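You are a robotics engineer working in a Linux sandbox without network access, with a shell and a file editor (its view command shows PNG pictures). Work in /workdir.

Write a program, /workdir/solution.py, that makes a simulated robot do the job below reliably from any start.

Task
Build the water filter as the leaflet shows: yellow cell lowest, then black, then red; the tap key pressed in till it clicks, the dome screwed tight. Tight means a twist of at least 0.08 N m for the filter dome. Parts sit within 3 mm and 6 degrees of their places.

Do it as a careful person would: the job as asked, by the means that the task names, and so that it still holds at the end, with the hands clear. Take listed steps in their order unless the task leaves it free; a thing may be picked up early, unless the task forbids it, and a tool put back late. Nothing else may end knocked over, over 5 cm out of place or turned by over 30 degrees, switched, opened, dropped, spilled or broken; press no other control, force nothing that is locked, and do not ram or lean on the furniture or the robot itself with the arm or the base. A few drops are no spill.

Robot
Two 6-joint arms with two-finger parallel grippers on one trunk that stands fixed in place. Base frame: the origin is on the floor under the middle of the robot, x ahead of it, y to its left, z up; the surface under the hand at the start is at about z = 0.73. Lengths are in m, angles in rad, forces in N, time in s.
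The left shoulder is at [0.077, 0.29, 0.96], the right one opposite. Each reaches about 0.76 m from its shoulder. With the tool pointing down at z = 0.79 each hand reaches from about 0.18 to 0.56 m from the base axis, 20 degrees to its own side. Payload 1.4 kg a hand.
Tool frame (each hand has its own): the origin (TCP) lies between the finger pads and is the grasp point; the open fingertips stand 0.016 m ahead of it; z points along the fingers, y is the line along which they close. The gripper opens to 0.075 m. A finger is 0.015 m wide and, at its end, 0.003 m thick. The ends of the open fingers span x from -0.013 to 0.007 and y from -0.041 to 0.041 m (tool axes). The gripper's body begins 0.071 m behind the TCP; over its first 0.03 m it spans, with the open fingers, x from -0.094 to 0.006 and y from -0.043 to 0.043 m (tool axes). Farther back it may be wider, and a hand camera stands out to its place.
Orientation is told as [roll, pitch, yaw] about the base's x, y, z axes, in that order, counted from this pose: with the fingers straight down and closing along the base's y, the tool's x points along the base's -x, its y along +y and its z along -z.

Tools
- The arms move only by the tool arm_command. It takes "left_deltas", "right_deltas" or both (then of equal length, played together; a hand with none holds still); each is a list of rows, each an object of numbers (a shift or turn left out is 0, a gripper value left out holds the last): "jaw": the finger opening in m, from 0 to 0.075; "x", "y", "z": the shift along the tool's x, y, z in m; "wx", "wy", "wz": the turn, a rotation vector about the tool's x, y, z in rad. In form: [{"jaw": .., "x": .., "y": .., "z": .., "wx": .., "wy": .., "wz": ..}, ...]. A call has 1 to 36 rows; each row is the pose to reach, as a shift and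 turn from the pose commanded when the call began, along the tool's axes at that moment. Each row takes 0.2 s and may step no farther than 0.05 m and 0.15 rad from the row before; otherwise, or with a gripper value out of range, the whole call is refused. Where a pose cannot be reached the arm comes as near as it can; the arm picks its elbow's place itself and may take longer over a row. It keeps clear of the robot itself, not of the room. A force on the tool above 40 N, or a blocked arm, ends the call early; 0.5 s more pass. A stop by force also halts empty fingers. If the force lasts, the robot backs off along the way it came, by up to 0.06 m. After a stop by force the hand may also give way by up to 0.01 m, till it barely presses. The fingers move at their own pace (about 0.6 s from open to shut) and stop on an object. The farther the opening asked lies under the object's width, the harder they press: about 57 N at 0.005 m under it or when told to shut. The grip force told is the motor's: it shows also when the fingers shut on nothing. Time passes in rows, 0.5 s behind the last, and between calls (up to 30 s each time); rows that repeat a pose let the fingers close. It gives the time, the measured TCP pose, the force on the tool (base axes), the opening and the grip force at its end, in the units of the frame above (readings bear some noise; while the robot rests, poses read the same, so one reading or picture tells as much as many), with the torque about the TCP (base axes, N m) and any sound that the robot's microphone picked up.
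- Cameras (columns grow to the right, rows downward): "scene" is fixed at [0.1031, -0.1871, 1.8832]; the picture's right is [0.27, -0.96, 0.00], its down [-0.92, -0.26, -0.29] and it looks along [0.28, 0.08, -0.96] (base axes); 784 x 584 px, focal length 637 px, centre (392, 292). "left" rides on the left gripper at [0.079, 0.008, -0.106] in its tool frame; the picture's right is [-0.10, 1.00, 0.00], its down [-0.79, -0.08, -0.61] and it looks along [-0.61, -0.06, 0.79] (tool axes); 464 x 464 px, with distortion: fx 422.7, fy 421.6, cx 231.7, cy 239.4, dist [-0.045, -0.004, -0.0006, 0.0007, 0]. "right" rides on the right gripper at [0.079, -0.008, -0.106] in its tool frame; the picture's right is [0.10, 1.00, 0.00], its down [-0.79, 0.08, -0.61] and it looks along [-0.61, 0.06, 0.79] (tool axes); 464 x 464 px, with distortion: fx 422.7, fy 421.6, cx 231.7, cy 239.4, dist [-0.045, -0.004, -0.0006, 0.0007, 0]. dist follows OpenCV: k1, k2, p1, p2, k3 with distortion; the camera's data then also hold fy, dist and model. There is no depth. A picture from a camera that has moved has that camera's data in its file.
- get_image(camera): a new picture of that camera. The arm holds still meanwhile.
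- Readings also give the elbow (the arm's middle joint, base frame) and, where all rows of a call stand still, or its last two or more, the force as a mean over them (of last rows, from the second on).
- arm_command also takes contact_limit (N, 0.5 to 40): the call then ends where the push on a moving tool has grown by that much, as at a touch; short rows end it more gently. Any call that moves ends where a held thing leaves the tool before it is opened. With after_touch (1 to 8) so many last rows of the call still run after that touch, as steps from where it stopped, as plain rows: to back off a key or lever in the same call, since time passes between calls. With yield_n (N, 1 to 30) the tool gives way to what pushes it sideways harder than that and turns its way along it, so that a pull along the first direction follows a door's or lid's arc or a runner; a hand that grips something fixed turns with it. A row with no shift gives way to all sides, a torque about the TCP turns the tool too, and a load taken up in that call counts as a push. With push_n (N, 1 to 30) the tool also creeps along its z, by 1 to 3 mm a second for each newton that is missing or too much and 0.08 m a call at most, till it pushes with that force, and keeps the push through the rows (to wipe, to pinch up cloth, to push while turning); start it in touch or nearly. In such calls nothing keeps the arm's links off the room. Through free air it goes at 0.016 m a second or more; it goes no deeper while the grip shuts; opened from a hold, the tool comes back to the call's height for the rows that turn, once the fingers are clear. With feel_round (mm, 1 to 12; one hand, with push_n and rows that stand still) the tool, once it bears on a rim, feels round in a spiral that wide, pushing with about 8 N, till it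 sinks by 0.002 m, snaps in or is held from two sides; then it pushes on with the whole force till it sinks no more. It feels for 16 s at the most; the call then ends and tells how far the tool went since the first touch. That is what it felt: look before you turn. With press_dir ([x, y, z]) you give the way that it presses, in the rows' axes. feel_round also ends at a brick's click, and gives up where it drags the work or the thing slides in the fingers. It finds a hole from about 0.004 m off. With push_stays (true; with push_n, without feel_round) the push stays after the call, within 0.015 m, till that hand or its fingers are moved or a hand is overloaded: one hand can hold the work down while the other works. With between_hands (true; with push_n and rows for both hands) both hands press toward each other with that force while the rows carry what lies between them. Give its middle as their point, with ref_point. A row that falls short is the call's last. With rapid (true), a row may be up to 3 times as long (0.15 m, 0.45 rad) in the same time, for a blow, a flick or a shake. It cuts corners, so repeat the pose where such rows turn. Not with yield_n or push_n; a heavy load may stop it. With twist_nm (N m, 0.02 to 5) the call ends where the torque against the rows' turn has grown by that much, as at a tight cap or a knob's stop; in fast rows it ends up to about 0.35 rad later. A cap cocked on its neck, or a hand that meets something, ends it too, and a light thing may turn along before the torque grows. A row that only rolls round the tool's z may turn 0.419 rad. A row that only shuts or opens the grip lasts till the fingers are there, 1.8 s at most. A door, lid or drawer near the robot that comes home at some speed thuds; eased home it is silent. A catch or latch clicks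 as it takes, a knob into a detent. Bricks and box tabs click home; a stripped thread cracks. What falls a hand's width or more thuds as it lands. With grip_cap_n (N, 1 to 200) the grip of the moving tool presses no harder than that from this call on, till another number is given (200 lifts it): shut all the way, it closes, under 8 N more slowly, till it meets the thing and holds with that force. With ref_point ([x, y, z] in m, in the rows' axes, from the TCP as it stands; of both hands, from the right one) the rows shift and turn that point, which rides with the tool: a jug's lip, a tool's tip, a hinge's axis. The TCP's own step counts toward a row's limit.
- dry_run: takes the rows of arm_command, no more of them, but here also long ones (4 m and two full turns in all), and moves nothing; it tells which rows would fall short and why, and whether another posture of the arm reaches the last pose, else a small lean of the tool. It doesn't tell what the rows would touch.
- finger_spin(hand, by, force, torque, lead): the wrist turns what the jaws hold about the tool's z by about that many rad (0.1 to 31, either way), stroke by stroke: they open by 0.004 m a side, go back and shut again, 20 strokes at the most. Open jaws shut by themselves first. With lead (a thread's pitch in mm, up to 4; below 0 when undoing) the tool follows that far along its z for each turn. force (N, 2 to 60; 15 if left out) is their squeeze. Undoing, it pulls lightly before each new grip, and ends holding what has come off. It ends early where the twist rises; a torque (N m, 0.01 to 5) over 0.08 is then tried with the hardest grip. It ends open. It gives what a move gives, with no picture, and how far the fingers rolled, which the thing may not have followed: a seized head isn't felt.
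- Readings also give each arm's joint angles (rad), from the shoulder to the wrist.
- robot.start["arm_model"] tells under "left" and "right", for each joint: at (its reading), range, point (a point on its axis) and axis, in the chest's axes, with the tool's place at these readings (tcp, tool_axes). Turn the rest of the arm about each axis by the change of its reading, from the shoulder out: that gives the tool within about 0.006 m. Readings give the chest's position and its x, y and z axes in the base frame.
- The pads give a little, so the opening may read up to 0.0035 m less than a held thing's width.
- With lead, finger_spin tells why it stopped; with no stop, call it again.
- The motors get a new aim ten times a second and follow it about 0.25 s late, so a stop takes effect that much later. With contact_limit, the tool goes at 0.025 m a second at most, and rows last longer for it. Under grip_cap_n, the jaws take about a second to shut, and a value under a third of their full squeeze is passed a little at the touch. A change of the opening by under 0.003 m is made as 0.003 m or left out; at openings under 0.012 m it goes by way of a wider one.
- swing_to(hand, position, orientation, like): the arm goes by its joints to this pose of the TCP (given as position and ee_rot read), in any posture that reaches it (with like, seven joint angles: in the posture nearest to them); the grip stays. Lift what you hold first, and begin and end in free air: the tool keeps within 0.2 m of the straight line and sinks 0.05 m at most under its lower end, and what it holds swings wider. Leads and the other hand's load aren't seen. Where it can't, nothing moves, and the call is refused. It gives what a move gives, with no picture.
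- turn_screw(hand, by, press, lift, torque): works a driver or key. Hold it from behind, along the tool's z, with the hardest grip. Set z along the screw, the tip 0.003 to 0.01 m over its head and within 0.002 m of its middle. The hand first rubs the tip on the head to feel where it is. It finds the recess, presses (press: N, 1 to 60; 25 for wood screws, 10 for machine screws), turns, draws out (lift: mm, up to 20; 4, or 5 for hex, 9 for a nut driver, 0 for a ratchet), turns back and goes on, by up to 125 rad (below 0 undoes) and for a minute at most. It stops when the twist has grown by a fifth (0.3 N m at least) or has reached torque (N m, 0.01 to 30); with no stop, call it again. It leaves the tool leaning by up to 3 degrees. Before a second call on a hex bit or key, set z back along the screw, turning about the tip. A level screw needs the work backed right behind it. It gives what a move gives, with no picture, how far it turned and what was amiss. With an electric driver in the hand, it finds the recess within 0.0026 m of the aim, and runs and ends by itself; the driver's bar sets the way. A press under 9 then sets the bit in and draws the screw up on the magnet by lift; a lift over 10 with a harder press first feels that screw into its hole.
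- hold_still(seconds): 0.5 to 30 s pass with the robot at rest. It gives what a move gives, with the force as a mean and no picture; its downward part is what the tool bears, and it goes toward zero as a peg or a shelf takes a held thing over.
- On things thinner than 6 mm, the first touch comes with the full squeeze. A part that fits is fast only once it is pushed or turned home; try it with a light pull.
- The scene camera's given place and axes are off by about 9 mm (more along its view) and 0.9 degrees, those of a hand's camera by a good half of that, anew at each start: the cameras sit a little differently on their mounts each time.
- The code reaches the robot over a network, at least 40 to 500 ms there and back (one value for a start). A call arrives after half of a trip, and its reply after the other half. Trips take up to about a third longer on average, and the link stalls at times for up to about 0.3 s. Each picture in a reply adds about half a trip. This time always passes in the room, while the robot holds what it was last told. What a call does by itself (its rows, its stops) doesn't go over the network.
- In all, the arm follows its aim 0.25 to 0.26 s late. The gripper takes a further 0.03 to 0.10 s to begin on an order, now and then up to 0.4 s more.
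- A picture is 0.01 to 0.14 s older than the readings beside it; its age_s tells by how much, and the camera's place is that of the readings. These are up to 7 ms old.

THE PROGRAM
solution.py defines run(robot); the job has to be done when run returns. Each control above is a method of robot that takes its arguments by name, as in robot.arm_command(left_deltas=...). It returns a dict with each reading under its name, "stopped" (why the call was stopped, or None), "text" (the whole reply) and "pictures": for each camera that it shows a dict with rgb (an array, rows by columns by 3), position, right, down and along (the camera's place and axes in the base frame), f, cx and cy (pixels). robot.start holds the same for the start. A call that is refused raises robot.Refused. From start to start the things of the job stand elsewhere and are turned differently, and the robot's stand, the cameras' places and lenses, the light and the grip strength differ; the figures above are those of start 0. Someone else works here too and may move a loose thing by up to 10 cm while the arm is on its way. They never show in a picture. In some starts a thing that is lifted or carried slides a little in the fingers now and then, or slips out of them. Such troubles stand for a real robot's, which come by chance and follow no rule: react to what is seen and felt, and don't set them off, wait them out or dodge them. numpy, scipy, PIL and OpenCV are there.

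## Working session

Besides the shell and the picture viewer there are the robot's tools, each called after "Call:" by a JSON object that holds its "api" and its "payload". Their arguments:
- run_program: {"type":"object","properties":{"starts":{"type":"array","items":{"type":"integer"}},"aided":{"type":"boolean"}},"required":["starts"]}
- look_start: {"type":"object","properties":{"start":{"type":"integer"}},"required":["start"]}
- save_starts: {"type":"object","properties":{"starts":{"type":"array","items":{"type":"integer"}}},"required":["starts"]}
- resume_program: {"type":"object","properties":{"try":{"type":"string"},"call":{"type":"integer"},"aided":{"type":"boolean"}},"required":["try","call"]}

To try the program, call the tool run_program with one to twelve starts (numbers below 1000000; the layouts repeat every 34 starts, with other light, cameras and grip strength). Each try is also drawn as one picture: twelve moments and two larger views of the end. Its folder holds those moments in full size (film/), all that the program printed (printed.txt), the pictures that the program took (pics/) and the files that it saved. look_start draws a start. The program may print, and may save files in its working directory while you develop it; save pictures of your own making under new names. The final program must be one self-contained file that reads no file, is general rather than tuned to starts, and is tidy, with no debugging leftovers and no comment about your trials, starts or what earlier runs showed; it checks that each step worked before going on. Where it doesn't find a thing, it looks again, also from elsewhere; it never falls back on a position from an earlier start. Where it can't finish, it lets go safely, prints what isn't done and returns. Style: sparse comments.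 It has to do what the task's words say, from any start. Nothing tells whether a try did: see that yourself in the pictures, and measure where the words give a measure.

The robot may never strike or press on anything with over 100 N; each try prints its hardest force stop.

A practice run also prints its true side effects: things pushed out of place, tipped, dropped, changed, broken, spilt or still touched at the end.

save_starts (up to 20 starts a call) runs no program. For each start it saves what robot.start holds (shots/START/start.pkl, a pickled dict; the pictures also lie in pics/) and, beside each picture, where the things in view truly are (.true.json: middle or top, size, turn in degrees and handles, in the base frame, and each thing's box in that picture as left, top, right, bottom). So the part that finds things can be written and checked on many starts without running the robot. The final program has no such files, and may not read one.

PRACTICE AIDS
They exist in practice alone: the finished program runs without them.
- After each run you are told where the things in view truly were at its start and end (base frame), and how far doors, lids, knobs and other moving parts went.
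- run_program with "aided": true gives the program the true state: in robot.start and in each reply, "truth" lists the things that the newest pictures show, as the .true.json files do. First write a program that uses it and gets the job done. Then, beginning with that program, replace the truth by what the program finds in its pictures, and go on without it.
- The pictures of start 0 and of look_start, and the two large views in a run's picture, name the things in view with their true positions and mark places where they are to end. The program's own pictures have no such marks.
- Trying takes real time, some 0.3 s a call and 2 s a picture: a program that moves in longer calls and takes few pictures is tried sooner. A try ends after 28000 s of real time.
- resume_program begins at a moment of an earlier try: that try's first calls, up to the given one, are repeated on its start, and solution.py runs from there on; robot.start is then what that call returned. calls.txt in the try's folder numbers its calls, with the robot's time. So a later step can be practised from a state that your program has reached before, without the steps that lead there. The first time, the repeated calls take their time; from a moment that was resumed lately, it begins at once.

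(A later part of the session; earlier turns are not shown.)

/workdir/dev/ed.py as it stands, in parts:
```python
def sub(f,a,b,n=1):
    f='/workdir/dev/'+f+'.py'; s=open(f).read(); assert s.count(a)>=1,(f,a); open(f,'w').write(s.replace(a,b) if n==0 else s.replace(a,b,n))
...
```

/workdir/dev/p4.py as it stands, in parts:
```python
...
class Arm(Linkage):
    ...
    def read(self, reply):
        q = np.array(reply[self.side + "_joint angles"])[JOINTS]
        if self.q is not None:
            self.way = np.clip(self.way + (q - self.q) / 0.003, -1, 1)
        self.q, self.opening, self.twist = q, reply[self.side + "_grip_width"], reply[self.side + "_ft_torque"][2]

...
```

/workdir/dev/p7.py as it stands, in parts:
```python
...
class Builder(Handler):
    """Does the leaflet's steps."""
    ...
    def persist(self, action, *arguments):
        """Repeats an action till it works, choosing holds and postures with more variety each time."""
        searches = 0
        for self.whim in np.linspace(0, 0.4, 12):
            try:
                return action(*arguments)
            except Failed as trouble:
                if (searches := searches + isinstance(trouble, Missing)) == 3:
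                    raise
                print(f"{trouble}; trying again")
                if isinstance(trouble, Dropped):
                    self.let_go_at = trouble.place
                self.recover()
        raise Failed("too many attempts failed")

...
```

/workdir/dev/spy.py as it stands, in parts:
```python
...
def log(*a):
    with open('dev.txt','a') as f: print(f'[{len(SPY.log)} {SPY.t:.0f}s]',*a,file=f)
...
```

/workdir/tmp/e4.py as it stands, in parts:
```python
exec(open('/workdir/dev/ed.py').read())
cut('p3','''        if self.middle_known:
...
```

```bash
cd /workdir && cat dev/p6.py; cat dev/spy.py; cat dev/build.py
```

```text
# ---------------------------------------------------------------- how the parts are held and joined

class Joint:
    """How a part is held and where it goes, in millimetres.

    The fingers close at the height grip, aside from the axis, where the part has that width. Its bottom meets
    its base at mouth above the board, sits at seat, and comes straight down by lift; the last of the way, home,
    takes pressing or screwing. Where it misses, its edge (of that radius) is dipped in at a lean.
    """

    def __init__(self, base, grip, width, mouth, seat, lift, radius, lean, aside=0, home=0):
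        self.base, self.lean = base, lean
        self.grip, self.width, self.mouth, self.seat, self.lift, self.radius, self.aside, self.home = \
            np.array([grip, width, mouth, seat, lift, radius, aside, home]) * MM


STEPS = {
    "key": Joint("tank", 31, 7.6, 57.5, 42, 45, 6.6, 0.25, home=6),
    "case": Joint("tank", 39, 14, 25.5, 22, 125, 27.3, 0.05),
    "deck": Joint("tank", 22.5, 50, 125, 117, 35, 66, 0.05),
    "sleeve": Joint("deck", 61.5, 49, 143.5, 91.2, 75, 20.6, 0.11),
    "yellow": Joint("sleeve", 16, 33, 156.2, 96, 38, 16.5, 0.13),
    "black": Joint("sleeve", 16, 33, 156.2, 116, 38, 16.5, 0.13),
    "red": Joint("sleeve", 16, 33, 156.2, 136, 38, 16.5, 0.13),
    "dome": Joint("deck", 17, 58, 156.2, 136.2, 60, 24.6, -0.09, home=6.3),
    "ring": Joint("deck", 67, 3.5, 137.5, 129.8, 85, 70, 0.05, aside=68.2),
    "lid": Joint("ring", 30, 25, 214.8, 206.8, 35, 66, 0.05),
}
SPARE_GRIPS = {"case": (10, 54.6), "sleeve": (25, 41.2), "dome": (28, 57)}  # height and width
TIGHT = 0.08
SUNK = ("yellow", "black")
WATCHED = ("deck", "ring", "lid")
TAP = np.array([-0.1, 0, 0])
SPINS = [pose(R=turn(Z * a * math.pi / 12)) for a in range(24)]
FINGERTIPS = np.array([[5.5, 0, 16], [-5, 0, 16], [-15.8, 0, 3.8]]) * MM


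class Hold:
    """A way to hold a part: fingers turned by R close on its point centre, where it has that width."""

    def __init__(self, centre, R, width, awkward):
        self.hand = pose(centre - R @ [-MM, 0, 11 * MM], R)
        self.width, self.awkward = width, awkward
        self.opening = min(width + (0.024 if width > 0.02 else 0.018), WIDE)

    def narrowed(self):
        hold = copy.copy(self)
        hold.opening, hold.awkward = self.width + 0.011, self.awkward + 0.5
        return hold


def holds(name, pitches=np.arange(0, 0.8, 0.125)):
    joint = STEPS[name]
    return [Hold(Z * joint.grip + Y * aside, aim(math.pi / 2 * (name == "key"), pitch), joint.width, 0.6 * abs(pitch))
            for pitch in pitches for aside in {joint.aside, -joint.aside}]


def stem_holds(leans=(0, 0.2, 0.4, 0.6)):
    """Holds across the key's stem, which leave its paddle free for the other hand."""
    return [Hold(Z * (6 if flip > 0 else 3.5) * MM,
                 turn(Z * roll) @ turn(-Y * (lean + 0.4 * (flip < 0))) @ np.array([[0, 0, 1], [0, -flip, 0], [flip, 0, 0]]),
                 0.014, 0.8 * abs(roll) + 0.3 * abs(lean) + 0.2 * (flip < 0))
            for flip, lean, roll in itertools.product((1, -1), leans, (0, -0.2, 0.2, -0.4, 0.4))]


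def odd_holds(name):
    """Holds from all sides for a part that has toppled; where it can, they leave its proper hold free."""
    if name == "key":
        return stem_holds(np.arange(-1, 1.1, 0.25))
    pitches = np.arange(-15, 17) * math.pi / 16
    if name not in SPARE_GRIPS:
        return holds(name, pitches)
    height, width = np.array(SPARE_GRIPS[name]) * MM
    return [Hold(Z * height, aim(0, pitch), width, 0) for pitch in pitches]


def twins(name):
    """The turns that leave a part looking the same."""
    if name == "key":
        return SPINS[::12]
    return SPINS + [S @ pose(Z * 0.02, turn(X * math.pi)) for S in SPINS if name in CELLS]


def upward(hand):
    """The steepest way up that lies between the fingers."""
    return unit(Z - hand[:3, 1] * hand[2, 1])


def entry(name, hand):
    """How far a part goes into its mouth before it is let go; hand is the tool's pose in the part's frame."""
    joint = STEPS[name]
    if name in CELLS:
        return apply(hand, FINGERTIPS)[:, 2].min() - 1.5 * MM
    return joint.mouth - joint.seat - joint.home


class Handler(Rig):
    """Picks parts up and puts them down."""

    SNUG = np.diag(np.array([0.8 * MM, 0.3 * MM, 0.8 * MM, 0.008, 0.02, 0.008]) ** 2)
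    LOOSE = np.diag(np.array([4 * MM, 0.4 * MM, 4 * MM, 0.015, 0.04, 0.015]) ** 2)

    def rate(self, arm, hands, rise, **room):
        """How well the arm can come down by rise to each of the tool poses; minus infinity where it can't."""
        ways = {}
        for i, T in enumerate(hands):
            if T[2, 2] < 0.2 and (low := arm.solve(T, 0.06)) is not None:
                if (high := arm.solve(shifted(T, upward(T) * rise), 0.06)) is not None:
                    ways[i] = [low, (low + high) / 2, high]
        rates = np.full(len(hands), -np.inf)
        if ways:
            q = np.array(list(ways.values()))
            free = self.room(arm, alone=True, held=None, **room).clearance(q.reshape(-1, 6)).reshape(-1, 3).min(1)
            leeway = np.minimum(q - arm.LOW, arm.HIGH - q).min((1, 2))
            ease = (np.minimum(free / 0.015, 1) + 0.7 * np.minimum(leeway / 0.35, 1) + 0.6 * np.minimum(q[:, 0, 2] - 1.1, 0)
                    - 0.15 * abs(q[:, 0, 4] - math.pi / 2) - 0.08 * abs(q[:, 0, 5]))
            rates[list(ways)] = np.where(free > 2 * MM, ease + self.rng.normal(0, self.whim, len(ease)), -np.inf)
        return rates

    def standoff(self, name):
        return SHAPES[name].height - STEPS[name].grip + 0.035

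    def picks(self, thing, options):
        """The ways to pick a thing up with one of the holds, the best first: rating, arm, hold and twin."""
        found, turns = [], twins(thing.name)
        for arm, roomy in itertools.product(self.arms, options):
            for hold in (roomy, roomy.narrowed()):
                rates = self.rate(arm, [thing.pose @ S @ hold.hand for S in turns], self.standoff(thing.name),
                                  opening=hold.opening, snug=[thing.name])
                if rates.max() > -np.inf:
                    found.append((rates.max() - hold.awkward, arm, hold, turns[rates.argmax()]))
                    break
        return sorted(found, key=lambda way: -way[0])

    def pick(self, thing, arm, hold, twin, lift=0.03):
        name = thing.name
        self.park(arm.other)
        arm.jaw = hold.opening
        hand = thing.pose @ twin @ hold.hand
        self.travel(arm, arm.solve(shifted(hand, upward(hand) * self.standoff(name)), 0))
        shot, view, matches = self.observe(arm)
        seen = name in matches or self.world.recognise(shot, view, thing, by_outline=True)
        self.world.adjust(1)
        thing.close_looks = 0
        if not seen and shot.in_view(thing.shape, thing.pose) > 0.4:
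            raise Failed(f"the {name} is not where it was")
        hand = thing.pose @ twin @ hold.hand
        arm.settle(hand, upward(hand), 1.8 * MM)
        self.grasp(arm, name, hold, thing.pose @ twin)
        del self.things[name]
        arm.glide(shifted(hand, lift * Z), stride=0.012)

    def pinch(self, arm, name, hold):
        arm.set_jaw(0, 5)
        if abs(arm.opening + 1.2 * MM - hold.width) > 2.8 * MM:
            arm.set_jaw(hold.opening)
            raise Failed(f"the {name} did not come to lie well in the fingers")

    def grasp(self, arm, name, hold, T):
        """Closes the fingers on a part that has the pose T, which centres it and squares it between them."""
        self.pinch(arm, name, hold)
        planned = inverse(hold.hand)
        miss = gap(inverse(arm.pose) @ T, planned)
        arm.held, arm.grip = Thing(name, nudged(planned, miss * [1, 0, 1, 0, 1, 0]), self.SNUG), arm.opening

    def gauge(self, arm, *others):
        """Measures the held part, which may have slid, and what is around it: by its own camera and the others'."""
        held, hand = arm.held, arm.pose
        shot, view = self.snap(arm)
        self.world.screen(shot)
        L, pads = both(hand[:3, :3]) @ lever(held.assumed[:3, 3] - 0.01 * Z), pose(0.01 * Z)
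        snug, loose = L @ self.SNUG @ L.T, L @ self.LOOSE @ L.T
        noise = np.diag(World.FIT_NOISE ** 2) * 4
        swings = [pads @ pose(R=turn(Y * angle)) @ inverse(pads) for angle in np.linspace(-0.3, 0.3, 9)]
        stayed = shot.find(held.shape, [hand @ held.assumed], 2 * snug + noise)
        moved = shot.find(held.shape, [hand @ swing @ held.assumed for swing in swings], loose + noise, len(swings))
        if slid := (convincing(moved) and moved.shown > 0.3 and moved.edges > stayed.edges + 0.08
                    and norm(apply(inverse(hand) @ moved.pose @ inverse(held.assumed), 0.01 * Z) - 0.01 * Z) < 0.015):
            held.assumed = inverse(hand) @ moved.pose
        part = Thing(held.name, hand @ held.assumed, snug if convincing(stayed) and not slid else loose)
        self.things[held.name] = part
        self.world.recognise_all(shot, view)
        for other in others:
            self.observe(other)
        del self.things[held.name]
        held.pose = inverse(arm.pose) @ part.pose
        if part.close_looks > 1:
            held.assumed = held.pose
        return part.close_looks

    def release(self, arm, rise):
        held, arm.held = arm.held, None
        T = arm.pose @ held.pose
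        self.let_go_at = T[:3, 3]
        arm.set_jaw(arm.grip + (0.007 if held.name == "key" else 0.014), 4)
        self.things[held.name] = Thing(held.name, T, doubt_of(2 * MM, 3 * MM, 0.04, 0.04))
        self.back_off(arm, rise)

    def back_off(self, arm, rise):
        """Raises the hand by as much of rise as it can reach."""
        hand = arm.pose
        for share in (1, 0.7, 0.4, 0.2):
            with contextlib.suppress(Unreachable):
                arm.glide(shifted(hand, upward(hand) * rise * share), stride=0.012)
                return

    def roominess(self, name, spots):
        """The gap that a part on each of the spots has to the other parts and to the board's edges."""
        ahead, aside = (spots - self.world.middle).T
        gaps = [norm(spots - t.middle[:2]) - (t.shape.radius + t.shape.girth) / 2
                for t in self.things.values() if t.name != name]
        return np.min([*gaps, ahead + 0.185, 0.14 - ahead, 0.42 - abs(aside)], 0) - SHAPES[name].radius

    def free_spots(self, name, arm):
        """Roomy places on the board that suit the arm, the best first."""
        grid = self.world.middle + list(itertools.product(np.arange(-0.16, 0.11, 0.025), np.arange(-0.38, 0.39, 0.025)))
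        room = self.roominess(name, grid)
        worth = np.minimum(room, 0.06) - 0.12 * norm(grid - [0.4, 0.24 * arm.sign])
        spots = []
        for i in np.argsort(-worth):
            if room[i] > 0.008 and all(norm(grid[i] - spot) > 0.06 for spot in spots):
                spots.append(grid[i])
        return spots[:5]

    def landing(self, arm, name, hand, opening):
        """The best way to put a part down on the board, held at hand: its rating and the part's pose."""
        best = (-np.inf, None)
        leans = (0, -0.3, 0.3) if name == "sleeve" else (0, -0.3, 0.3, -0.6, 0.6)
        for rank, spot in enumerate(self.free_spots(name, arm)):
            for tilt in *leans, -1.57, 1.57, -2.3, 2.3, math.pi:
                R = turn(Y * tilt) @ (LYING_KEY if name == "key" else np.eye(3))
                poses = [resting(SHAPES[name], spot, S[:3, :3] @ R) for S in SPINS]
                rates = self.rate(arm, [T @ hand for T in poses], 0.04, opening=opening, ignore=[name], snug=[name])
                rates = rates - 0.1 * rank - 1.5 * abs(tilt)
                if name == "key":
                    rates = rates + [T[:2, 2] @ unit([0.06, 0.3 * arm.sign] - spot) for T in poses]
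                best = max(best, (rates.max(), poses[rates.argmax()]), key=lambda way: way[0])
                if rates.max() > 1:
                    return best
        return best

    def put_down(self, arm):
        name, hand = arm.held.name, inverse(arm.held.pose)
        rating, T = self.landing(arm, name, hand, arm.grip + 0.014)
        if rating == -np.inf:
            raise Failed(f"there is no place to put the {name} down")
        self.travel(arm, arm.solve(shifted(T @ hand, 0.04 * Z), 0))
        self.gauge(arm)
        arm.follow(arm.line(T @ inverse(arm.held.pose), stride=0.008))
        arm.follow([arm.q] * 3, np.r_[-1.5 * Z, 0, 0, 0])
        self.release(arm, self.standoff(name))

    def relocate(self, thing):
        """Sets a part that can't be taken to its seat as it lies onto a better place, and more upright."""
        name = thing.name
        ways = [(rating + self.landing(arm, name, hold.hand, hold.width + 0.014)[0], arm, hold, twin)
                for rating, arm, hold, twin in self.picks(thing, odd_holds(name))[:12]]
        rating, arm, hold, twin = max(ways, key=lambda way: way[0], default=[-np.inf] * 4)
        if rating == -np.inf:
            return self.shove(thing)
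        self.pick(thing, arm, hold, twin)
        self.put_down(arm)

    def shove(self, thing):
        """Pushes a part that can't be grasped where it lies towards more room, with shut fingers."""
        name, hull, best = thing.name, apply(thing.pose, thing.shape.hull), (-np.inf, None, None)
        bottom, top = hull[:, 2].min(), hull[:, 2].max()
        for arm in self.arms if bottom < BOARD + 0.007 else ():
            beside, past = (self.room(arm, opening=0, alone=True, snug=[name], ignore=i) for i in ((), [name]))
            for yaw, spin, heading in self.rng.uniform(-math.pi, math.pi, (5000, 3)):
                R, way = aim(yaw, self.rng.uniform(0, 1.2)) @ turn(Z * spin), turn(Z * heading) @ X
                now, soon, then = self.roominess(name, (thing.middle + np.outer([0, 0.015, 0.05], way))[:, :2])
                if soon < now - MM or then < now + 5 * MM:
                    continue
                tip = thing.middle + way * (((hull - thing.middle) @ way).min() - 0.01)
                tip[2] = self.rng.uniform(bottom + 0.005, min(top - 0.004, bottom + 0.02))
                start = pose(tip - 0.016 * R[:, 2], R)
                hands = [shifted(start, step) for step in (0.04 * unit(Z - R[:, 2]), 0, 0.03 * way, 0.06 * way)]
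                if all(q is not None for q in [arm.solve(T, 0.08) for T in hands[::-1]]):
                    postures = [arm.solve(T) for T in hands]
                    if (free := min(beside.clearance(postures[:2]).min(), past.clearance(postures[2:]).min())) > 4 * MM:
                        best = max(best, (min(then, 0.04) + 2 * min(free, 0.012), arm, hands), key=lambda way: way[0])
        _, arm, hands = best
        if not arm:
            raise Failed(f"the {name} lies where it can't be taken")
        self.park(arm.other)
        arm.set_jaw(0, 4)
        self.travel(arm, arm.solve(hands[0], 0))
        self.observe(arm)
        arm.settle(hands[1], unit((hands[0] - hands[1])[:3, 3]), 2 * MM)
        del self.things[name]
        self.let_go_at = thing.middle
        arm.glide(hands[-1], stride=0.006)
        arm.glide(hands[2], shifted(hands[2], (hands[0] - hands[1])[:3, 3]))

# ======== development only
import pickle, time, traceback
np.set_printoptions(precision=4, suppress=True, linewidth=170)
SHORT={'filter tank':'tank','tap key':'key','mineral stone case':'case','filter deck':'deck','cartridge sleeve':'sleeve','sand cell':'yellow','charcoal cell':'black','resin cell':'red','filter dome':'dome','tank ring':'ring','tank lid':'lid','teak board':'board'}
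class Spy:
    def __init__(s,r): s.r=r; s.start=r.start; s.Refused=r.Refused; s.log=[]; s.tag=''; s.truth={}; s.fits=[]; s.t=0; s.eat(r.start)
    def eat(s,o): s.truth.update({SHORT[t['name']]:t for t in o.get('truth',[]) if t['name'] in SHORT}); s.t=o.get('t',s.t)
    def __getattr__(s,n):
        def f(**k):
            o=getattr(s.r,n)(**k); s.log.append(dict(o,call=n,tag=s.tag,args=k)); s.eat(o)
            if o.get('stopped'): log('   [stop]',o['stopped'])
            for l in o.get('text','').split('\n'):
                if 'sound' in l or 'heard' in l or 'out of reach' in l: log('   [txt]',l)
            return o
        return f
SPY=None
def log(*a):
    with open('dev.txt','a') as f: print(f'[{len(SPY.log)} {SPY.t:.0f}s]',*a,file=f)
def mm(v): return (np.asarray(v)*1e3).round(1)
_init=Shot.__init__
def _i(self,*a): _init(self,*a); self.index=len(SPY.log)-1
Shot.__init__=_i
_find=Shot.find
def _f(self,shape,*a,**k):
    m=_find(self,shape,*a,**k)
    if m.pose is not None and m.shown>.1: SPY.fits.append((self.index,next((n for n,s in SHAPES.items() if s is shape),None),inverse(self.camera)@m.pose,m.edges,m.colour,m.shown,self.camera,np.packbits(self.masked>0)))
    return m
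Shot.find=_f
def spied(f):
    def run(robot):
        global SPY
        SPY=Spy(robot)
        try: f(SPY)
        except Exception: log(traceback.format_exc()[-900:])
        finally: pickle.dump((robot.start,SPY.log),open('log.pkl','wb')); pickle.dump(SPY.fits,open('fits.pkl','wb')); pickle.dump(FOLLOW,open('follow.pkl','wb')); print('cpu',round(time.process_time()))
    return run
FOLLOW=[]
_fo=Arm.follow
def _follow(self,postures,push=np.zeros(6),**k):
    q0=self.q.copy(); r=_fo(self,postures,push,**k)
    FOLLOW.append(dict(side=self.side,q0=q0,P=np.array(postures),q=self.q.copy(),drive=self.drive.copy(),push=np.array(push),held=self.held and self.held.name,stop=r,i=len(SPY.log)-1)); return r
Arm.follow=_follow
def rel(a,b): return mm(gap(a,b))
def wrap(cls,name,after=None,before=None):
    f=getattr(cls,name)
    def g(self,*a,**k):
        c=before(self,*a,**k) if before else None
        try: r=f(self,*a,**k)
        except Failed as e:
            if not getattr(e,'told',0): e.told=1; log('  FAIL in',name,':',e,'@',[x.name+':%d'%x.lineno for x in traceback.extract_tb(e.__traceback__) if x.name!='g'][:4])
            raise
        if after: after(self,r,c,*a,**k)
        return r
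    setattr(cls,name,g)
def tru(n):
    t=SPY.truth; return (mm(np.array(t[n]['centre'])-t['tank']['centre']-[.019,0,0]).round().astype(int).tolist(),t[n]['tilt'],t[n]['yaw']) if n in t else None
def save(s,n):
    r=s.robot; s.first_shot=s.robot=s.left.robot=s.right.robot=None; import copyreg,io
    class P(pickle.Pickler):
        def persistent_id(_,o): return o.__name__ if isinstance(o,type) and globals().get(o.__name__) is o and o.__name__ in('Builder','Arm','World','Thing','View','Shape') else None
    with open(f'state_{n}.pkl','wb') as f: P(f).dump(s)
    s.robot=s.left.robot=s.right.robot=r
def load(f,robot):
    class U(pickle.Unpickler):
        def persistent_load(_,i): return globals()[i]
    s=U(f).load(); s.robot=s.left.robot=s.right.robot=robot
    for t in list(s.things.values())+[x[0] for v in s.world.views for x in v.sightings if x[0]]: t.shape=SHAPES[t.name]
    return s
def _tag(s,n): SPY.tag=n; log('==',n); save(s,n)
wrap(Builder,'do_step',before=_tag)
wrap(Builder,'fit')
wrap(Builder,'survey',lambda s,r,c:log('survey missing',[n for n in SHAPES if n not in s.things or not s.things[n].close_looks]))
wrap(Builder,'inspect',lambda s,r,c,n,p:log(' inspect',n,p.round(3),r,r and ('tilt %.0f'%math.degrees(tilt_of(s.things[n].pose)),mm(s.things[n].middle-s.things['tank'].pose[:3,3]-.0625*Z)),tru(n)))
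wrap(Builder,'pick',lambda s,r,c,t,a,h,S,lift=0:log(' pick',t.name,a.side,'awk %.2f w %.1f/%.1f'%(h.awkward/.6,a.grip*1e3,a.opening*1e3),rel(a.held.pose,inverse(h.hand))[[0,2,4]]))
wrap(Builder,'gauge',lambda s,r,c,a,*cs:(r==0 or a.held.assumed is not c[0] and r<2 or norm(gap(a.held.pose,c[1])[:3])>.0015) and log('  gauge',r,'SLID' if a.held.assumed is not c[0] and r<2 else '',rel(a.held.pose,c[1])),before=lambda s,a,*cs:(a.held.assumed,a.held.pose))
wrap(Builder,'stroke',lambda s,r,c,a,h,sp,p:log('  stroke',a.side,r,'F %.1f was proud %.1f'%(p,s.proud('dome')*1e3),s.twists[c:],[SPY.truth[n]['yaw'] for n in('dome','deck','tank')],SPY.truth['dome']['centre'][2]),before=lambda s,*a:len(s.twists))
wrap(Builder,'tighten',lambda s,r,c:log(' tightened proud %.1f'%(s.proud('dome')*1e3),tru('dome')))
wrap(Builder,'enter',lambda s,r,c,a,m,d,ra,l,t:log(' enter lean',l,'depth',mm(d),'short',mm(r),rel(a.pose@a.held.pose,m)[[0,1,3,4]]))
wrap(Builder,'press_key',lambda s,r,c,a,S:log(' press',r,rel(a.pose@a.held.pose,s.seat('key')@S),FOLLOW[-2]['push'][2]))
wrap(Builder,'check',lambda s,r,c,n,cs:log(' check',n,r,n in s.things and rel(s.things[n].pose,s.seat(n))[:5],'true',tru(n)))
wrap(Builder,'put_down',lambda s,r,c,a:log(' put down',c,s.things[c].middle.round(3),'tilt %.2f'%tilt_of(s.things[c].pose)),before=lambda s,a:a.held.name)
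wrap(Builder,'shove',lambda s,r,c,t:log(' shoved',t.name,c,tru(t.name)),before=lambda s,t:tru(t.name))
wrap(Builder,'hand_over',lambda s,r,c,g,h:log(' handed over w %.1f'%(g.other.grip*1e3),rel(g.other.held.pose,inverse(h.hand))))
def _off(s,n): return mm(s.things[n].middle-s.things['tank'].middle)[:2]
wrap(Builder,'lid_astray',lambda s,r,c:log(' astray %.1f'%(r*1e3),'looks',[s.things[n].close_looks for n in('tank','ring','lid')],'lid',_off(s,'lid'),tru('lid')[0],'ring',_off(s,'ring'),tru('ring')[0]))
_run=run
run=spied(_run)
import sys,glob
s=''.join(open(f).read() for f in sorted(glob.glob('/workdir/dev/p[0-9].py')))
if len(sys.argv)>1: s+=open('/workdir/dev/spy.py').read()+open(f'/workdir/dev/{sys.argv[1]}.py').read()
compile(s,'solution.py','exec'); open('/workdir/solution.py','w').write(s.rstrip()+'\n'); print(s.count('\n'),'lines')
# smoke test: the first calls on a robot that stands still
import os,pickle,runpy,tempfile
class Halt(BaseException): pass
class R:
    start=pickle.load(open('/workdir/shots/3/start.pkl','rb')); Refused=type('Refused',(Exception,),{}); n=0
    def __getattr__(s,name):
        def g(**k):
            R.n+=1
            if R.n>3: raise Halt
            return dict(R.start,stopped=None,text='')
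        return g
os.chdir(tempfile.mkdtemp())
try: runpy.run_path('/workdir/solution.py')['run'](R()); print('SMOKE: returned early',os.path.exists('dev.txt') and open('dev.txt').read())
except Halt: print('smoke ok')
```

```bash
cd /workdir && cat dev/ed.py && python - <<'E'
exec(open('/workdir/dev/ed.py').read())
sub('p7',"    except Failed as trouble:\n        print(f\"Stopped:","    except Exception as trouble:\n        print(f\"Stopped:")
s=open('dev/spy.py').read()
s=s.replace("_run=run\n","""_bd=Builder.build
def _bd2(s):
    try: _bd(s)
    except Failed: raise
    except Exception: log(traceback.format_exc()[-900:]); raise
Builder.build=_bd2
_run=run
""")
open('dev/spy.py','w').write(s)
E
python dev/build.py x10; cat dev/sumry.py; cat dev/offs.py; free -m; df -h /workdir | tail -1
```

```text
def sub(f,a,b,n=1):
    f='/workdir/dev/'+f+'.py'; s=open(f).read(); assert s.count(a)>=1,(f,a); open(f,'w').write(s.replace(a,b) if n==0 else s.replace(a,b,n))
def cut(f,a,z,b):
    "replace from a up to (not including) z"
    f='/workdir/dev/'+f+'.py'; s=open(f).read(); i=s.index(a); j=s.index(z,i) if z else len(s); open(f,'w').write(s[:i]+b+s[j:])
2226 lines
cpu 19
smoke ok
# sumry.py RUNNO: per start, troubles from dev.txt and the true end state
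import sys,glob,pickle,re,numpy as np
SHORT={'filter tank':'tank','tap key':'key','mineral stone case':'case','filter deck':'deck','cartridge sleeve':'sleeve','sand cell':'yellow','charcoal cell':'black','resin cell':'red','filter dome':'dome','tank ring':'ring','tank lid':'lid'}
W=dict(key=(-100,0,0),case=(0,0,-17),deck=(0,0,68),sleeve=(0,0,62),yellow=(0,0,44),black=(0,0,64),red=(0,0,84),dome=(0,0,103),ring=(0,0,110),lid=(0,0,164))
for d in sorted(glob.glob(f'/workdir/runs/{sys.argv[1]}_start*'),key=lambda d:int(d.split('start')[1])):
    try: s,L=pickle.load(open(d+'/log.pkl','rb'))
    except Exception as e: print(d,'no log'); continue
    T={}; t0=None; rel={}
    for l in [s]+L:
        now={SHORT[t['name']]:t for t in l.get('truth',[]) if t['name'] in SHORT}; T.update(now); t0=t0 or T.get('tank')
        if 'tank' in T:
            a=np.radians(T['tank']['yaw']+90); R=np.array([[np.cos(a),np.sin(a),0],[-np.sin(a),np.cos(a),0],[0,0,1]])
            for n,t in now.items():
                if 'tank' in now or n not in rel or norm_(t)!=rel[n][2] if (norm_:=lambda t:tuple(t['centre'])) else 0: rel[n]=(R@(np.array(t['centre'])-T['tank']['centre'])*1e3-[19,0,0],t['tilt'],norm_(t))
    bad=[(n,(rel[n][0]-w).round().tolist(),rel[n][1]) for n,w in W.items() if n in rel and (np.linalg.norm(rel[n][0]-w)>3.1 or min(rel[n][1],180-rel[n][1] if n in('yellow','black','red') else 99)>4)]
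    txt=open(d+'/dev.txt').read().split('\n'); step=''
    print('##',d.split('/')[-1],'calls',len(L),'tank moved',T and ((np.array(T['tank']['centre'])-t0['centre'])*1e3).round()[:2],T and T['tank']['yaw']-t0['yaw'],'key yaw',T and T['key']['yaw'],'OFF' if bad else 'ok',bad[:3] or '')
    n=0
    for l in txt:
        if '==' in l: step=l.split('== ')[-1]
        if re.search(r'FAIL|Error|Traceback|SLID|put down|enter lean -?0\.|\[stop\]|missing \[.+\]|crack|thud|out of reach',l) and n<int(sys.argv[2] if len(sys.argv)>2 else 8): n+=1; print('  ',step,re.sub(r'\s+',' ',l)[:150])
# offs.py GLOB: true offsets (mm) of the parts from the tank's axis when last seen
import sys,glob,pickle,numpy as np
SHORT={'filter tank':'tank','tap key':'key','mineral stone case':'case','filter deck':'deck','cartridge sleeve':'sleeve','sand cell':'yellow','charcoal cell':'black','resin cell':'red','filter dome':'dome','tank ring':'ring','tank lid':'lid'}
N=['case','deck','sleeve','yellow','black','red','dome','ring','lid']; P=dict(sleeve='deck',yellow='sleeve',black='sleeve',red='sleeve',dome='deck',ring='deck',lid='ring')
A={n:[] for n in N}; B={n:[] for n in N}
for d in sorted(glob.glob(f'/workdir/runs/{sys.argv[1]}_start*')):
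    try: s,L=pickle.load(open(d+'/log.pkl','rb'))
    except Exception: continue
    T={}; o={}; r={}
    for l in [s]+L:
        now={SHORT[t['name']]:t for t in l.get('truth',[]) if t['name'] in SHORT}; T.update(now)
        if 'tank' not in T: continue
        a=np.radians(T['tank']['yaw']+90); ax=np.array(T['tank']['centre'][:2])+.019*np.array([np.cos(a),np.sin(a)])
        for n in N:
            if n in now:
                o[n]=(np.array(now[n]['centre'][:2])-ax)*1e3
                if P.get(n) in T: r[n]=(np.array(now[n]['centre'][:2])-T[P[n]]['centre'][:2])*1e3
    if len(sys.argv)>2: print(d.split('/')[-1],' '.join('%s(%d,%d)'%(n[:2],*o[n].round()) for n in N if n in o))
    for n in o:
        if np.hypot(*o[n])<8: A[n].append(o[n]); B[n].append(r.get(n,o[n]))
for n in N:
    a,b=np.array(A[n]),np.array(B[n]); print(n,len(a),'from axis: mean',a.mean(0).round(1),'rms %.1f'%np.sqrt((a**2).sum(1).mean()),'top',np.sort(np.hypot(*a.T))[-4:].round(1),'| from base: mean',b.mean(0).round(1),'rms %.1f'%np.sqrt((b**2).sum(1).mean()),'top',np.sort(np.hypot(*b.T))[-3:].round(1))
               total        used        free      shared  buff/cache   available
Mem:            3984         359        2669          13        1200        3625
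Swap:              0           0           0
/dev/vda        252G   16G   66G  20% /
```

Call:
{"api": "run_program", "payload": {"starts": [201,202,203,204,206,207], "aided": true}}

```text
start 201: the program ran to its end; ended at 687 s after 398 calls; force stops 0; side effects: none; picture: runs/023_start201/film.png
truly, at the start (base frame, m): mineral stone case middle [0.602, 0.213, 0.765], turned 93.0 degrees; filter deck middle [0.385, 0.225, 0.755], turned -90.0 degrees; cartridge sleeve middle [0.509, 0.237, 0.774], turned 42.0 degrees; sand cell middle [0.368, -0.077, 0.752], turned -5.0 degrees; charcoal cell middle [0.366, -0.155, 0.752], turned 161.0 degrees; resin cell middle [0.316, -0.073, 0.752], turned 112.0 degrees; tank ring middle [0.364, 0.444, 0.784], turned -164.0 degrees; tank lid middle [0.376, -0.321, 0.761], turned -154.0 degrees; tap key middle [0.587, -0.343, 0.752], turned -11.0 degrees; filter dome middle [0.581, -0.213, 0.771], turned 144.0 degrees; filter tank middle [0.461, 0.05, 0.804], turned -90.0 degrees; teak board middle [0.46, 0.05, 0.742], turned -90.0 degrees
truly, at the end (base frame, m): mineral stone case middle [0.48, 0.05, 0.787], turned 63.0 degrees; filter deck middle [0.481, 0.05, 0.872], turned -131.0 degrees; tank ring middle [0.479, 0.049, 0.914], turned 139.0 degrees; tank lid middle [0.48, 0.049, 0.968], turned -109.0 degrees; tap key middle [0.381, 0.049, 0.804], turned 90.0 degrees; filter dome middle [0.481, 0.05, 0.907], turned 117.0 degrees; red checked towel middle [0.424, -0.687, 0.751], its own corners [[0.417, -0.595, 0.731], [0.355, -0.728, 0.731], [0.43, -0.776, 0.741], [0.454, -0.615, 0.731]], 25% lying open
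the lid lay off centre; trying again
cpu 97

start 202: the program ran to its end; ended at 859 s after 403 calls; force stops 0; side effects: none; picture: runs/023_start202/film.png
truly, at the start (base frame, m): mineral stone case middle [0.545, 0.154, 0.765], turned -172.0 degrees; filter deck middle [0.335, 0.175, 0.755], turned -90.0 degrees; cartridge sleeve middle [0.538, 0.275, 0.774], turned -127.0 degrees; sand cell middle [0.493, -0.414, 0.752], turned -66.0 degrees; charcoal cell middle [0.306, -0.194, 0.752], turned 172.0 degrees; resin cell middle [0.509, -0.223, 0.752], turned -78.0 degrees; tank ring middle [0.344, 0.394, 0.784], turned -3.0 degrees; tank lid middle [0.343, -0.386, 0.761], turned -4.0 degrees; tap key middle [0.464, 0.153, 0.752], turned 50.0 degrees; filter dome middle [0.538, -0.327, 0.771], turned -32.0 degrees; filter tank middle [0.411, 0.0, 0.804], turned -90.0 degrees; teak board middle [0.41, 0.0, 0.742], turned -90.0 degrees; red checked towel middle [0.374, -0.737, 0.751], its own corners [[0.367, -0.645, 0.731], [0.305, -0.778, 0.731], [0.38, -0.826, 0.741], [0.404, -0.665, 0.731]], 25% lying open; filter leaflet middle [0.691, -0.31, 0.863], turned -90.0 degrees
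truly, at the end (base frame, m): mineral stone case middle [0.43, 0.0, 0.787], turned 66.0 degrees; filter deck middle [0.43, 0.0, 0.872], turned -133.0 degrees; tank ring middle [0.429, -0.001, 0.914], turned -76.0 degrees; tank lid middle [0.43, -0.001, 0.968], turned 72.0 degrees; tap key middle [0.33, 0.0, 0.804], turned 90.0 degrees; filter dome middle [0.43, 0.0, 0.907], turned -60.0 degrees
the case is not where it was; trying again
the lid lay off centre; trying again
cpu 109

start 203: the program ran to its end; ended at 705 s after 411 calls; force stops 0; side effects: none; picture: runs/023_start203/film.png
truly, at the start (base frame, m): mineral stone case middle [0.47, 0.14, 0.765], turned -90.0 degrees; filter deck middle [0.335, 0.175, 0.755], turned -90.0 degrees; cartridge sleeve middle [0.548, 0.189, 0.774], turned -58.0 degrees; sand cell middle [0.541, -0.174, 0.752], turned -157.0 degrees; charcoal cell middle [0.537, -0.294, 0.752], turned -169.0 degrees; resin cell middle [0.468, -0.428, 0.752], turned 93.0 degrees; tank ring middle [0.498, 0.378, 0.784], turned 153.0 degrees; tank lid middle [0.324, -0.271, 0.761], turned -176.0 degrees; tap key middle [0.285, -0.083, 0.752], turned 8.0 degrees; filter dome middle [0.272, -0.138, 0.771], turned 83.0 degrees; filter tank middle [0.411, 0.0, 0.804], turned -90.0 degrees; teak board middle [0.41, 0.0, 0.742], turned -90.0 degrees; red checked towel middle [0.374, -0.737, 0.751], its own corners [[0.367, -0.645, 0.731], [0.305, -0.778, 0.731], [0.38, -0.826, 0.741], [0.404, -0.665, 0.731]], 25% lying open
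truly, at the end (base frame, m): mineral stone case middle [0.431, 0.0, 0.787], turned -104.0 degrees; filter deck middle [0.432, 0.001, 0.872], turned -112.0 degrees; tank ring middle [0.43, 0.001, 0.914], turned 95.0 degrees; tank lid middle [0.43, -0.001, 0.968], turned -175.0 degrees; tap key middle [0.331, 0.0, 0.804], turned 91.0 degrees; filter dome middle [0.432, 0.001, 0.907], turned -12.0 degrees; filter leaflet middle [0.691, -0.31, 0.863], turned -90.0 degrees
the red slipped out of the fingers; trying again
the lid lay off centre; trying again
cpu 111

start 204: the program ran to its end; ended at 808 s after 416 calls; force stops 0; side effects: none; picture: runs/023_start204/film.png
truly, at the start (base frame, m): mineral stone case middle [0.52, 0.14, 0.765], turned -90.0 degrees; filter deck middle [0.385, 0.175, 0.755], turned -90.0 degrees; cartridge sleeve middle [0.303, -0.02, 0.774], turned 49.0 degrees; sand cell middle [0.319, -0.194, 0.752], turned -147.0 degrees; charcoal cell middle [0.585, -0.145, 0.752], turned 146.0 degrees; resin cell middle [0.581, -0.255, 0.752], turned -18.0 degrees; tank ring middle [0.385, 0.363, 0.784], turned -84.0 degrees; tank lid middle [0.452, -0.419, 0.761], turned -134.0 degrees; tap key middle [0.365, -0.25, 0.752], turned -9.0 degrees; filter dome middle [0.489, -0.141, 0.771], turned 179.0 degrees; filter tank middle [0.461, 0.0, 0.804], turned -90.0 degrees; teak board middle [0.46, 0.0, 0.742], turned -90.0 degrees; red checked towel middle [0.424, -0.737, 0.751], its own corners [[0.417, -0.645, 0.731], [0.355, -0.778, 0.731], [0.43, -0.826, 0.741], [0.454, -0.665, 0.731]], 25% lying open; wooden tray middle [-0.02, -0.615, 0.741], turned 0.0 degrees
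truly, at the end (base frame, m): mineral stone case middle [0.48, 0.001, 0.787], turned -105.0 degrees; filter deck middle [0.479, 0.0, 0.872], turned -164.0 degrees; tank ring middle [0.48, -0.001, 0.914], turned -148.0 degrees; tank lid middle [0.48, 0.001, 0.968], turned -88.0 degrees; tap key middle [0.38, 0.001, 0.804], turned 90.0 degrees; filter dome middle [0.479, 0.0, 0.907], turned 92.0 degrees
the dome is not where it was; trying again
the lid lay off centre; trying again
cpu 103

start 206: the program ran to its end; ended at 772 s after 395 calls; force stops 0; side effects: none; picture: runs/023_start206/film.png
truly, at the start (base frame, m): mineral stone case middle [0.475, 0.24, 0.765], turned -102.0 degrees; filter deck middle [0.335, 0.175, 0.755], turned -90.0 degrees; cartridge sleeve middle [0.557, 0.212, 0.774], turned 142.0 degrees; sand cell middle [0.264, -0.164, 0.752], turned 72.0 degrees; charcoal cell middle [0.518, -0.164, 0.752], turned -82.0 degrees; resin cell middle [0.301, -0.104, 0.752], turned -4.0 degrees; tank ring middle [0.387, 0.392, 0.784], turned 76.0 degrees; tank lid middle [0.312, -0.31, 0.761], turned -46.0 degrees; tap key middle [0.554, 0.058, 0.752], turned 6.0 degrees; filter dome middle [0.546, -0.364, 0.771], turned 171.0 degrees; filter tank middle [0.411, 0.0, 0.804], turned -90.0 degrees; teak board middle [0.41, 0.0, 0.742], turned -90.0 degrees; red checked towel middle [0.374, -0.737, 0.751], its own corners [[0.367, -0.645, 0.731], [0.305, -0.778, 0.731], [0.38, -0.826, 0.741], [0.404, -0.665, 0.731]], 25% lying open; filter leaflet middle [0.691, -0.31, 0.863], turned -90.0 degrees
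truly, at the end (base frame, m): mineral stone case middle [0.431, 0.001, 0.787], turned -117.0 degrees; filter deck middle [0.43, 0.001, 0.872], turned -134.0 degrees; tank ring middle [0.429, 0.001, 0.914], turned 19.0 degrees; tank lid middle [0.43, 0.001, 0.968], turned 45.0 degrees; tap key middle [0.331, 0.0, 0.804], turned 88.0 degrees; filter dome middle [0.43, 0.001, 0.907], turned 144.0 degrees; filter tank middle [0.412, 0.0, 0.804], turned -90.0 degrees; teak board middle [0.41, 0.0, 0.742], turned -90.0 degrees
the lid lay off centre; trying again
cpu 196

start 207: the program ran to its end; ended at 798 s after 426 calls; force stops 0; side effects: none; picture: runs/023_start207/film.png
truly, at the start (base frame, m): mineral stone case middle [0.52, 0.14, 0.765], turned -90.0 degrees; filter deck middle [0.336, 0.205, 0.755], turned 82.0 degrees; cartridge sleeve middle [0.566, 0.245, 0.774], turned 74.0 degrees; sand cell middle [0.552, -0.368, 0.752], turned 95.0 degrees; charcoal cell middle [0.555, -0.185, 0.752], turned 149.0 degrees; resin cell middle [0.612, -0.308, 0.752], turned 95.0 degrees; tank ring middle [0.418, 0.414, 0.784], turned 72.0 degrees; tank lid middle [0.332, -0.393, 0.761], turned -133.0 degrees; tap key middle [0.548, -0.259, 0.752], turned 86.0 degrees; filter dome middle [0.308, -0.117, 0.771], turned -113.0 degrees; filter tank middle [0.461, 0.0, 0.804], turned -90.0 degrees; teak board middle [0.46, 0.0, 0.742], turned -90.0 degrees; red checked towel middle [0.424, -0.737, 0.751], its own corners [[0.417, -0.645, 0.731], [0.355, -0.778, 0.731], [0.43, -0.826, 0.741], [0.454, -0.665, 0.731]], 25% lying open; wooden tray middle [-0.02, -0.615, 0.741], turned 0.0 degrees
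truly, at the end (base frame, m): mineral stone case middle [0.48, 0.001, 0.787], turned -105.0 degrees; filter deck middle [0.479, 0.001, 0.872], turned 41.0 degrees; tank ring middle [0.478, 0.0, 0.914], turned 43.0 degrees; tank lid middle [0.479, 0.0, 0.968], turned -58.0 degrees; tap key middle [0.38, 0.0, 0.804], turned 90.0 degrees; filter dome middle [0.479, 0.001, 0.907], turned 156.0 degrees; red checked towel middle [0.424, -0.737, 0.751], its own corners [[0.417, -0.645, 0.731], [0.355, -0.778, 0.731], [0.43, -0.826, 0.741], [0.454, -0.665, 0.731]], 25% lying open; wooden tray middle [-0.02, -0.615, 0.741], turned 0.0 degrees
the deck is not where it was; trying again
the lid lay off centre; trying again
cpu 100
```

```bash
cd /workdir && for d in runs/023_*; do echo "## $d"; sed -n '/== lid/,$p' $d/dev.txt | cut -c1-170; done; python dev/offs.py 023 1; python dev/sumry.py 023
```

```text
## runs/023_start201
[346 594s] == lid
[354 611s]  pick lid right awk 0.62 w 24.4/24.4 [-0.9 -0.6 -3.2]
[368 638s]  enter lean 0 depth 8.0 short -1.9 [ -2.2  -0.3 -13.6  11.9]
[371 640s]  check lid True [-1.2 -0.   0.3  0.2  1.5] true ([-3, 2, 164], 0, -109.0)
[378 652s]  astray 2.3 looks [2, 2, 2] lid [-1.8  1.5] [-3, 2, 164] ring [-1.6  0.5] [-2, 1, 110]
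[383 661s]    nudge [-2.9  0.7  0.8] ([-3, 1, 165], 0, -109.0)
[383 661s]  pick lid left awk 0.62 w 24.0/24.0 [ 0.2 -1.3 -2.3]
[384 662s]    nudge [-2.7  0.1  1.1] ([-3, 1, 165], 0, -109.0)
[385 663s]    nudge [-0.5 -0.5  1.4] ([-1, 0, 165], 0, -109.0)
[396 684s]  astray 0.9 looks [2, 2, 2] lid [-0.7 -0.6] [-1, 0, 164] ring [-1.4  0.2] [-2, 0, 110]
## runs/023_start202
[351 747s] == lid
[359 767s]  pick lid right awk 0.50 w 24.7/24.7 [-0.2 -0.1 -3.9]
[370 792s]  enter lean 0 depth 8.0 short -0.5 [ -0.8  -1.6 -10.1   5.8]
[373 795s]  check lid True [ 1.5 -0.9  0.   1.8  0.7] true ([0, -1, 164], 0, 72.0)
[380 810s]  astray 0.4 looks [2, 1, 2] lid [-0.  -0.4] [0, -1, 164] ring [-0.3 -0.9] [-1, -1, 110]
[385 821s]    nudge [ 1.3 -1.   2.2] ([1, -1, 165], 0, 72.0)
[385 821s]  pick lid right awk 0.50 w 24.4/24.4 [-1.2 -2.4 -7.8]
[386 822s]    nudge [ 0.9 -1.3  1.6] ([0, -1, 165], 0, 72.0)
[387 824s]    nudge [-0.2 -0.9  1.9] ([0, -1, 165], 0, 72.0)
[388 825s]    nudge [0.3 0.2 0.9] ([0, -1, 165], 0, 72.0)
[401 854s]  astray 0.6 looks [2, 2, 2] lid [ 0.5 -0.3] [0, -1, 164] ring [-0.3 -0.5] [-1, -1, 110]
## runs/023_start203
[361 621s] == lid
[369 637s]  pick lid right awk 0.50 w 24.1/24.1 [-0.3  1.  -4.4]
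[382 660s]  enter lean 0 depth 8.0 short -0.9 [-0.3 -0.2 -7.3  7.6]
[385 663s]  check lid True [1.  1.  0.5 2.4 3.9] true ([0, 2, 164], 0, -176.0)
[392 674s]  astray 1.8 looks [2, 2, 2] lid [0.1 1.8] [0, 2, 164] ring [-0.6  0.6] [-1, 0, 110]
[397 682s]    nudge [-0.3  2.2  1.1] ([-1, 1, 165], 0, -176.0)
[397 682s]  pick lid right awk 0.62 w 24.1/24.1 [-1.5 -0.3 -8.9]
[398 683s]    nudge [-0.3  2.1  1.1] ([-1, 1, 165], 0, -176.0)
[399 684s]    nudge [-0.4  1.9  0.3] ([-2, 0, 165], 0, -176.0)
[400 685s]    nudge [0.4 0.2 0.2] ([-1, -1, 165], 0, -175.0)
[411 705s]  astray 1.2 looks [2, 1, 2] lid [-1.1 -0.7] [-1, -1, 164] ring [-0.5  0.5] [-1, 1, 110]
## runs/023_start204
[360 702s] == lid
[368 720s]  pick lid right awk 0.62 w 24.5/24.5 [0.  0.7 1.8]
[381 746s]  enter lean 0 depth 8.0 short -0.7 [ -0.9  -1.5 -10.4  15.4]
[384 750s]  check lid True [ -0.7  -0.1  -1.3 -25.4 -13. ] true ([-3, 0, 164], 0, -88.0)
[391 764s]  astray 3.1 looks [2, 2, 2] lid [-3.1  0.2] [-3, 0, 164] ring [-2.  0.] [-2, 0, 110]
[397 776s]    nudge [-4.1  0.6  2.3] ([-4, 1, 167], 0, -88.0)
[397 776s]  pick lid left awk 0.62 w 24.5/24.5 [ 0.   0.3 -1.1]
[398 777s]    nudge [-4.2  0.6  0.5] ([-4, 1, 165], 1, -88.0)
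[399 778s]    nudge [-2.4 -0.6  1.1] ([-2, 0, 165], 1, -88.0)
[400 779s]    nudge [ 0.7 -1.4  1. ] ([1, -1, 165], 0, -88.0)
[401 780s]    nudge [ 0.9 -1.2  0.7] ([1, -1, 165], 0, -88.0)
[402 782s]    nudge [ 1.1 -0.3  0.4] ([1, -1, 165], 0, -88.0)
[403 783s]    nudge [ 0.7 -0.8  0.4] ([1, -1, 165], 0, -88.0)
[404 784s]    nudge [ 0.9  1.1 -0.1] ([1, 0, 165], 0, -88.0)
[405 785s]    nudge [-0.7  0.4 -0. ] ([0, 1, 165], 0, -88.0)
[416 808s]  astray 0.5 looks [2, 2, 2] lid [0.1 0.5] [0, 1, 164] ring [-0.5 -0.9] [0, -1, 110]
## runs/023_start206
[348 688s] == lid
[356 705s]  pick lid right awk 0.50 w 24.0/24.0 [-0.2 -0.  -4.4]
[367 726s]  enter lean 0 depth 8.0 short -0.5 [-0.1  0.5 -6.1  4.7]
[370 729s]  check lid True [ -0.4   0.3  -1.3 -26.5 -14.7] true ([-1, 2, 164], 0, 45.0)
[377 741s]  astray 1.8 looks [2, 2, 2] lid [-0.3  1.7] [-1, 2, 164] ring [-1.   1.1] [-2, 1, 110]
[384 754s]    nudge [-0.5  0.   0.6] ([-1, 1, 165], 0, 45.0)
[384 754s]  pick lid right awk 0.50 w 24.0/24.0 [ 0.1  0.2 -3.3]
[395 772s]  astray 1.1 looks [2, 2, 2] lid [-0.6  1. ] [-1, 1, 164] ring [-1.1  1.2] [-2, 1, 110]
## runs/023_start207
[368 684s] == lid
[379 708s]  pick lid right awk 0.62 w 24.6/24.6 [ 0.4 -0.6  0.7]
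[393 737s]  enter lean 0 depth 8.0 short -1.0 [ -1.5  -0.  -11.7  15. ]
[396 740s]  check lid True [  0.9   0.3  -1.2 -21.  -18.3] true ([-2, 1, 164], 0, -57.0)
[403 753s]  astray 1.6 looks [2, 1, 2] lid [-1.5  0.5] [-2, 1, 164] ring [-1.5 -0.2] [-2, 0, 110]
[409 765s]    nudge [-1.   0.3  0.5] ([-1, 0, 165], 0, -58.0)
[409 765s]  pick lid right awk 0.62 w 24.6/24.6 [ 0.2  1.2 -3.3]
[410 766s]    nudge [-1.7  1.1 -0.6] ([-1, 0, 165], 0, -58.0)
[411 767s]    nudge [-0.3  0.  -0.4] ([-1, 0, 165], 0, -58.0)
[424 793s]  astray 0.8 looks [2, 2, 2] lid [-0.8 -0.1] [-1, 0, 164] ring [-1.6 -0.1] [-2, 0, 110]
023_start201 ca(-1,1) de(0,1) sl(0,0) ye(-1,-1) bl(-1,1) re(0,0) do(0,1) ri(-2,0) li(-1,0)
023_start202 ca(0,0) de(0,0) sl(0,0) ye(0,0) bl(-1,0) re(1,0) do(0,0) ri(-1,-1) li(0,-1)
023_start203 ca(0,0) de(1,1) sl(1,0) ye(-1,-1) bl(-1,-2) re(2,0) do(1,1) ri(-1,1) li(-1,-1)
023_start204 ca(0,1) de(-1,0) sl(-2,1) ye(-2,1) bl(0,0) re(-1,1) do(-1,0) ri(0,-1) li(0,1)
023_start206 ca(0,1) de(-1,1) sl(0,1) ye(-1,3) bl(-3,1) re(-1,0) do(-1,1) ri(-2,1) li(-1,1)
023_start207 ca(0,1) de(-1,1) sl(-1,0) ye(-1,0) bl(0,2) re(-1,1) do(-1,1) ri(-2,0) li(-1,0)
case 6 from axis: mean [-0.2  0.7] rms 0.9 top [1.  1.  1.  1.4] | from base: mean [-0.2  0.7] rms 0.9 top [1.  1.  1.4]
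deck 6 from axis: mean [-0.3  0.7] rms 1.2 top [1.  1.4 1.4 1.4] | from base: mean [-0.3  0.7] rms 1.2 top [1.4 1.4 1.4]
sleeve 6 from axis: mean [-0.3  0.3] rms 1.2 top [1.  1.  1.  2.2] | from base: mean [-0.3 -0.2] rms 0.9 top [1.  1.  1.4]
yellow 6 from axis: mean [-1.   0.3] rms 1.8 top [1.4 1.4 2.2 3.2] | from base: mean [0.  0.2] rms 0.7 top [1. 1. 1.]
black 6 from axis: mean [-1.   0.3] rms 1.9 top [1.4 2.  2.2 3.2] | from base: mean [ 0.  -0.5] rms 0.9 top [1.  1.  1.4]
red 6 from axis: mean [-0.   0.3] rms 1.3 top [1.  1.4 1.4 2. ] | from base: mean [0.3 0. ] rms 1.0 top [1.  1.  1.4]
dome 6 from axis: mean [-0.3  0.7] rms 1.2 top [1.  1.4 1.4 1.4] | from base: mean [0. 0.] rms 0.0 top [0. 0. 0.]
ring 6 from axis: mean [-1.3  0. ] rms 1.7 top [1.4 2.  2.  2.2] | from base: mean [-1.  -0.7] rms 1.6 top [1.4 2.  2.2]
lid 6 from axis: mean [-0.7  0. ] rms 1.2 top [1.  1.  1.4 1.4] | from base: mean [0.7 0. ] rms 1.4 top [1. 2. 2.]
## 023_start201 calls 398 tank moved [ 1. -1.] 0.0 key yaw 90.0 ok 
## 023_start202 calls 403 tank moved [0. 0.] 0.0 key yaw 90.0 ok 
   case [77 184s] FAIL in pick : the case is not where it was @ ['pick:1547']
## 023_start203 calls 411 tank moved [1. 0.] 0.0 key yaw 91.0 ok 
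   red [179 323s] [stop] stopped in row 6 (right hand): the held thing left the tool; the commanded pose is now the measured one
   red [179 323s] FAIL in fit : the red slipped out of the fingers @ ['fit:1986', 'insert:1884', 'travel:1245', '_follow:2157']
## 023_start204 calls 416 tank moved [0. 0.] 0.0 key yaw 90.0 ok 
   dome [201 403s] FAIL in pick : the dome is not where it was @ ['pick:1547']
   ring [347 674s] gauge 1 SLID [ 5.5 -0.9 -6.4 16.3 -8.8 -7. ]
## 023_start206 calls 395 tank moved [1. 0.] 0.0 key yaw 88.0 OFF [('yellow', [-1.0, 3.0, -0.0], 0), ('black', [-3.0, 1.0, -0.0], 0)]
## 023_start207 calls 426 tank moved [0. 0.] 0.0 key yaw 90.0 ok 
   deck [99 195s] FAIL in pick : the deck is not where it was @ ['pick:1547']
```

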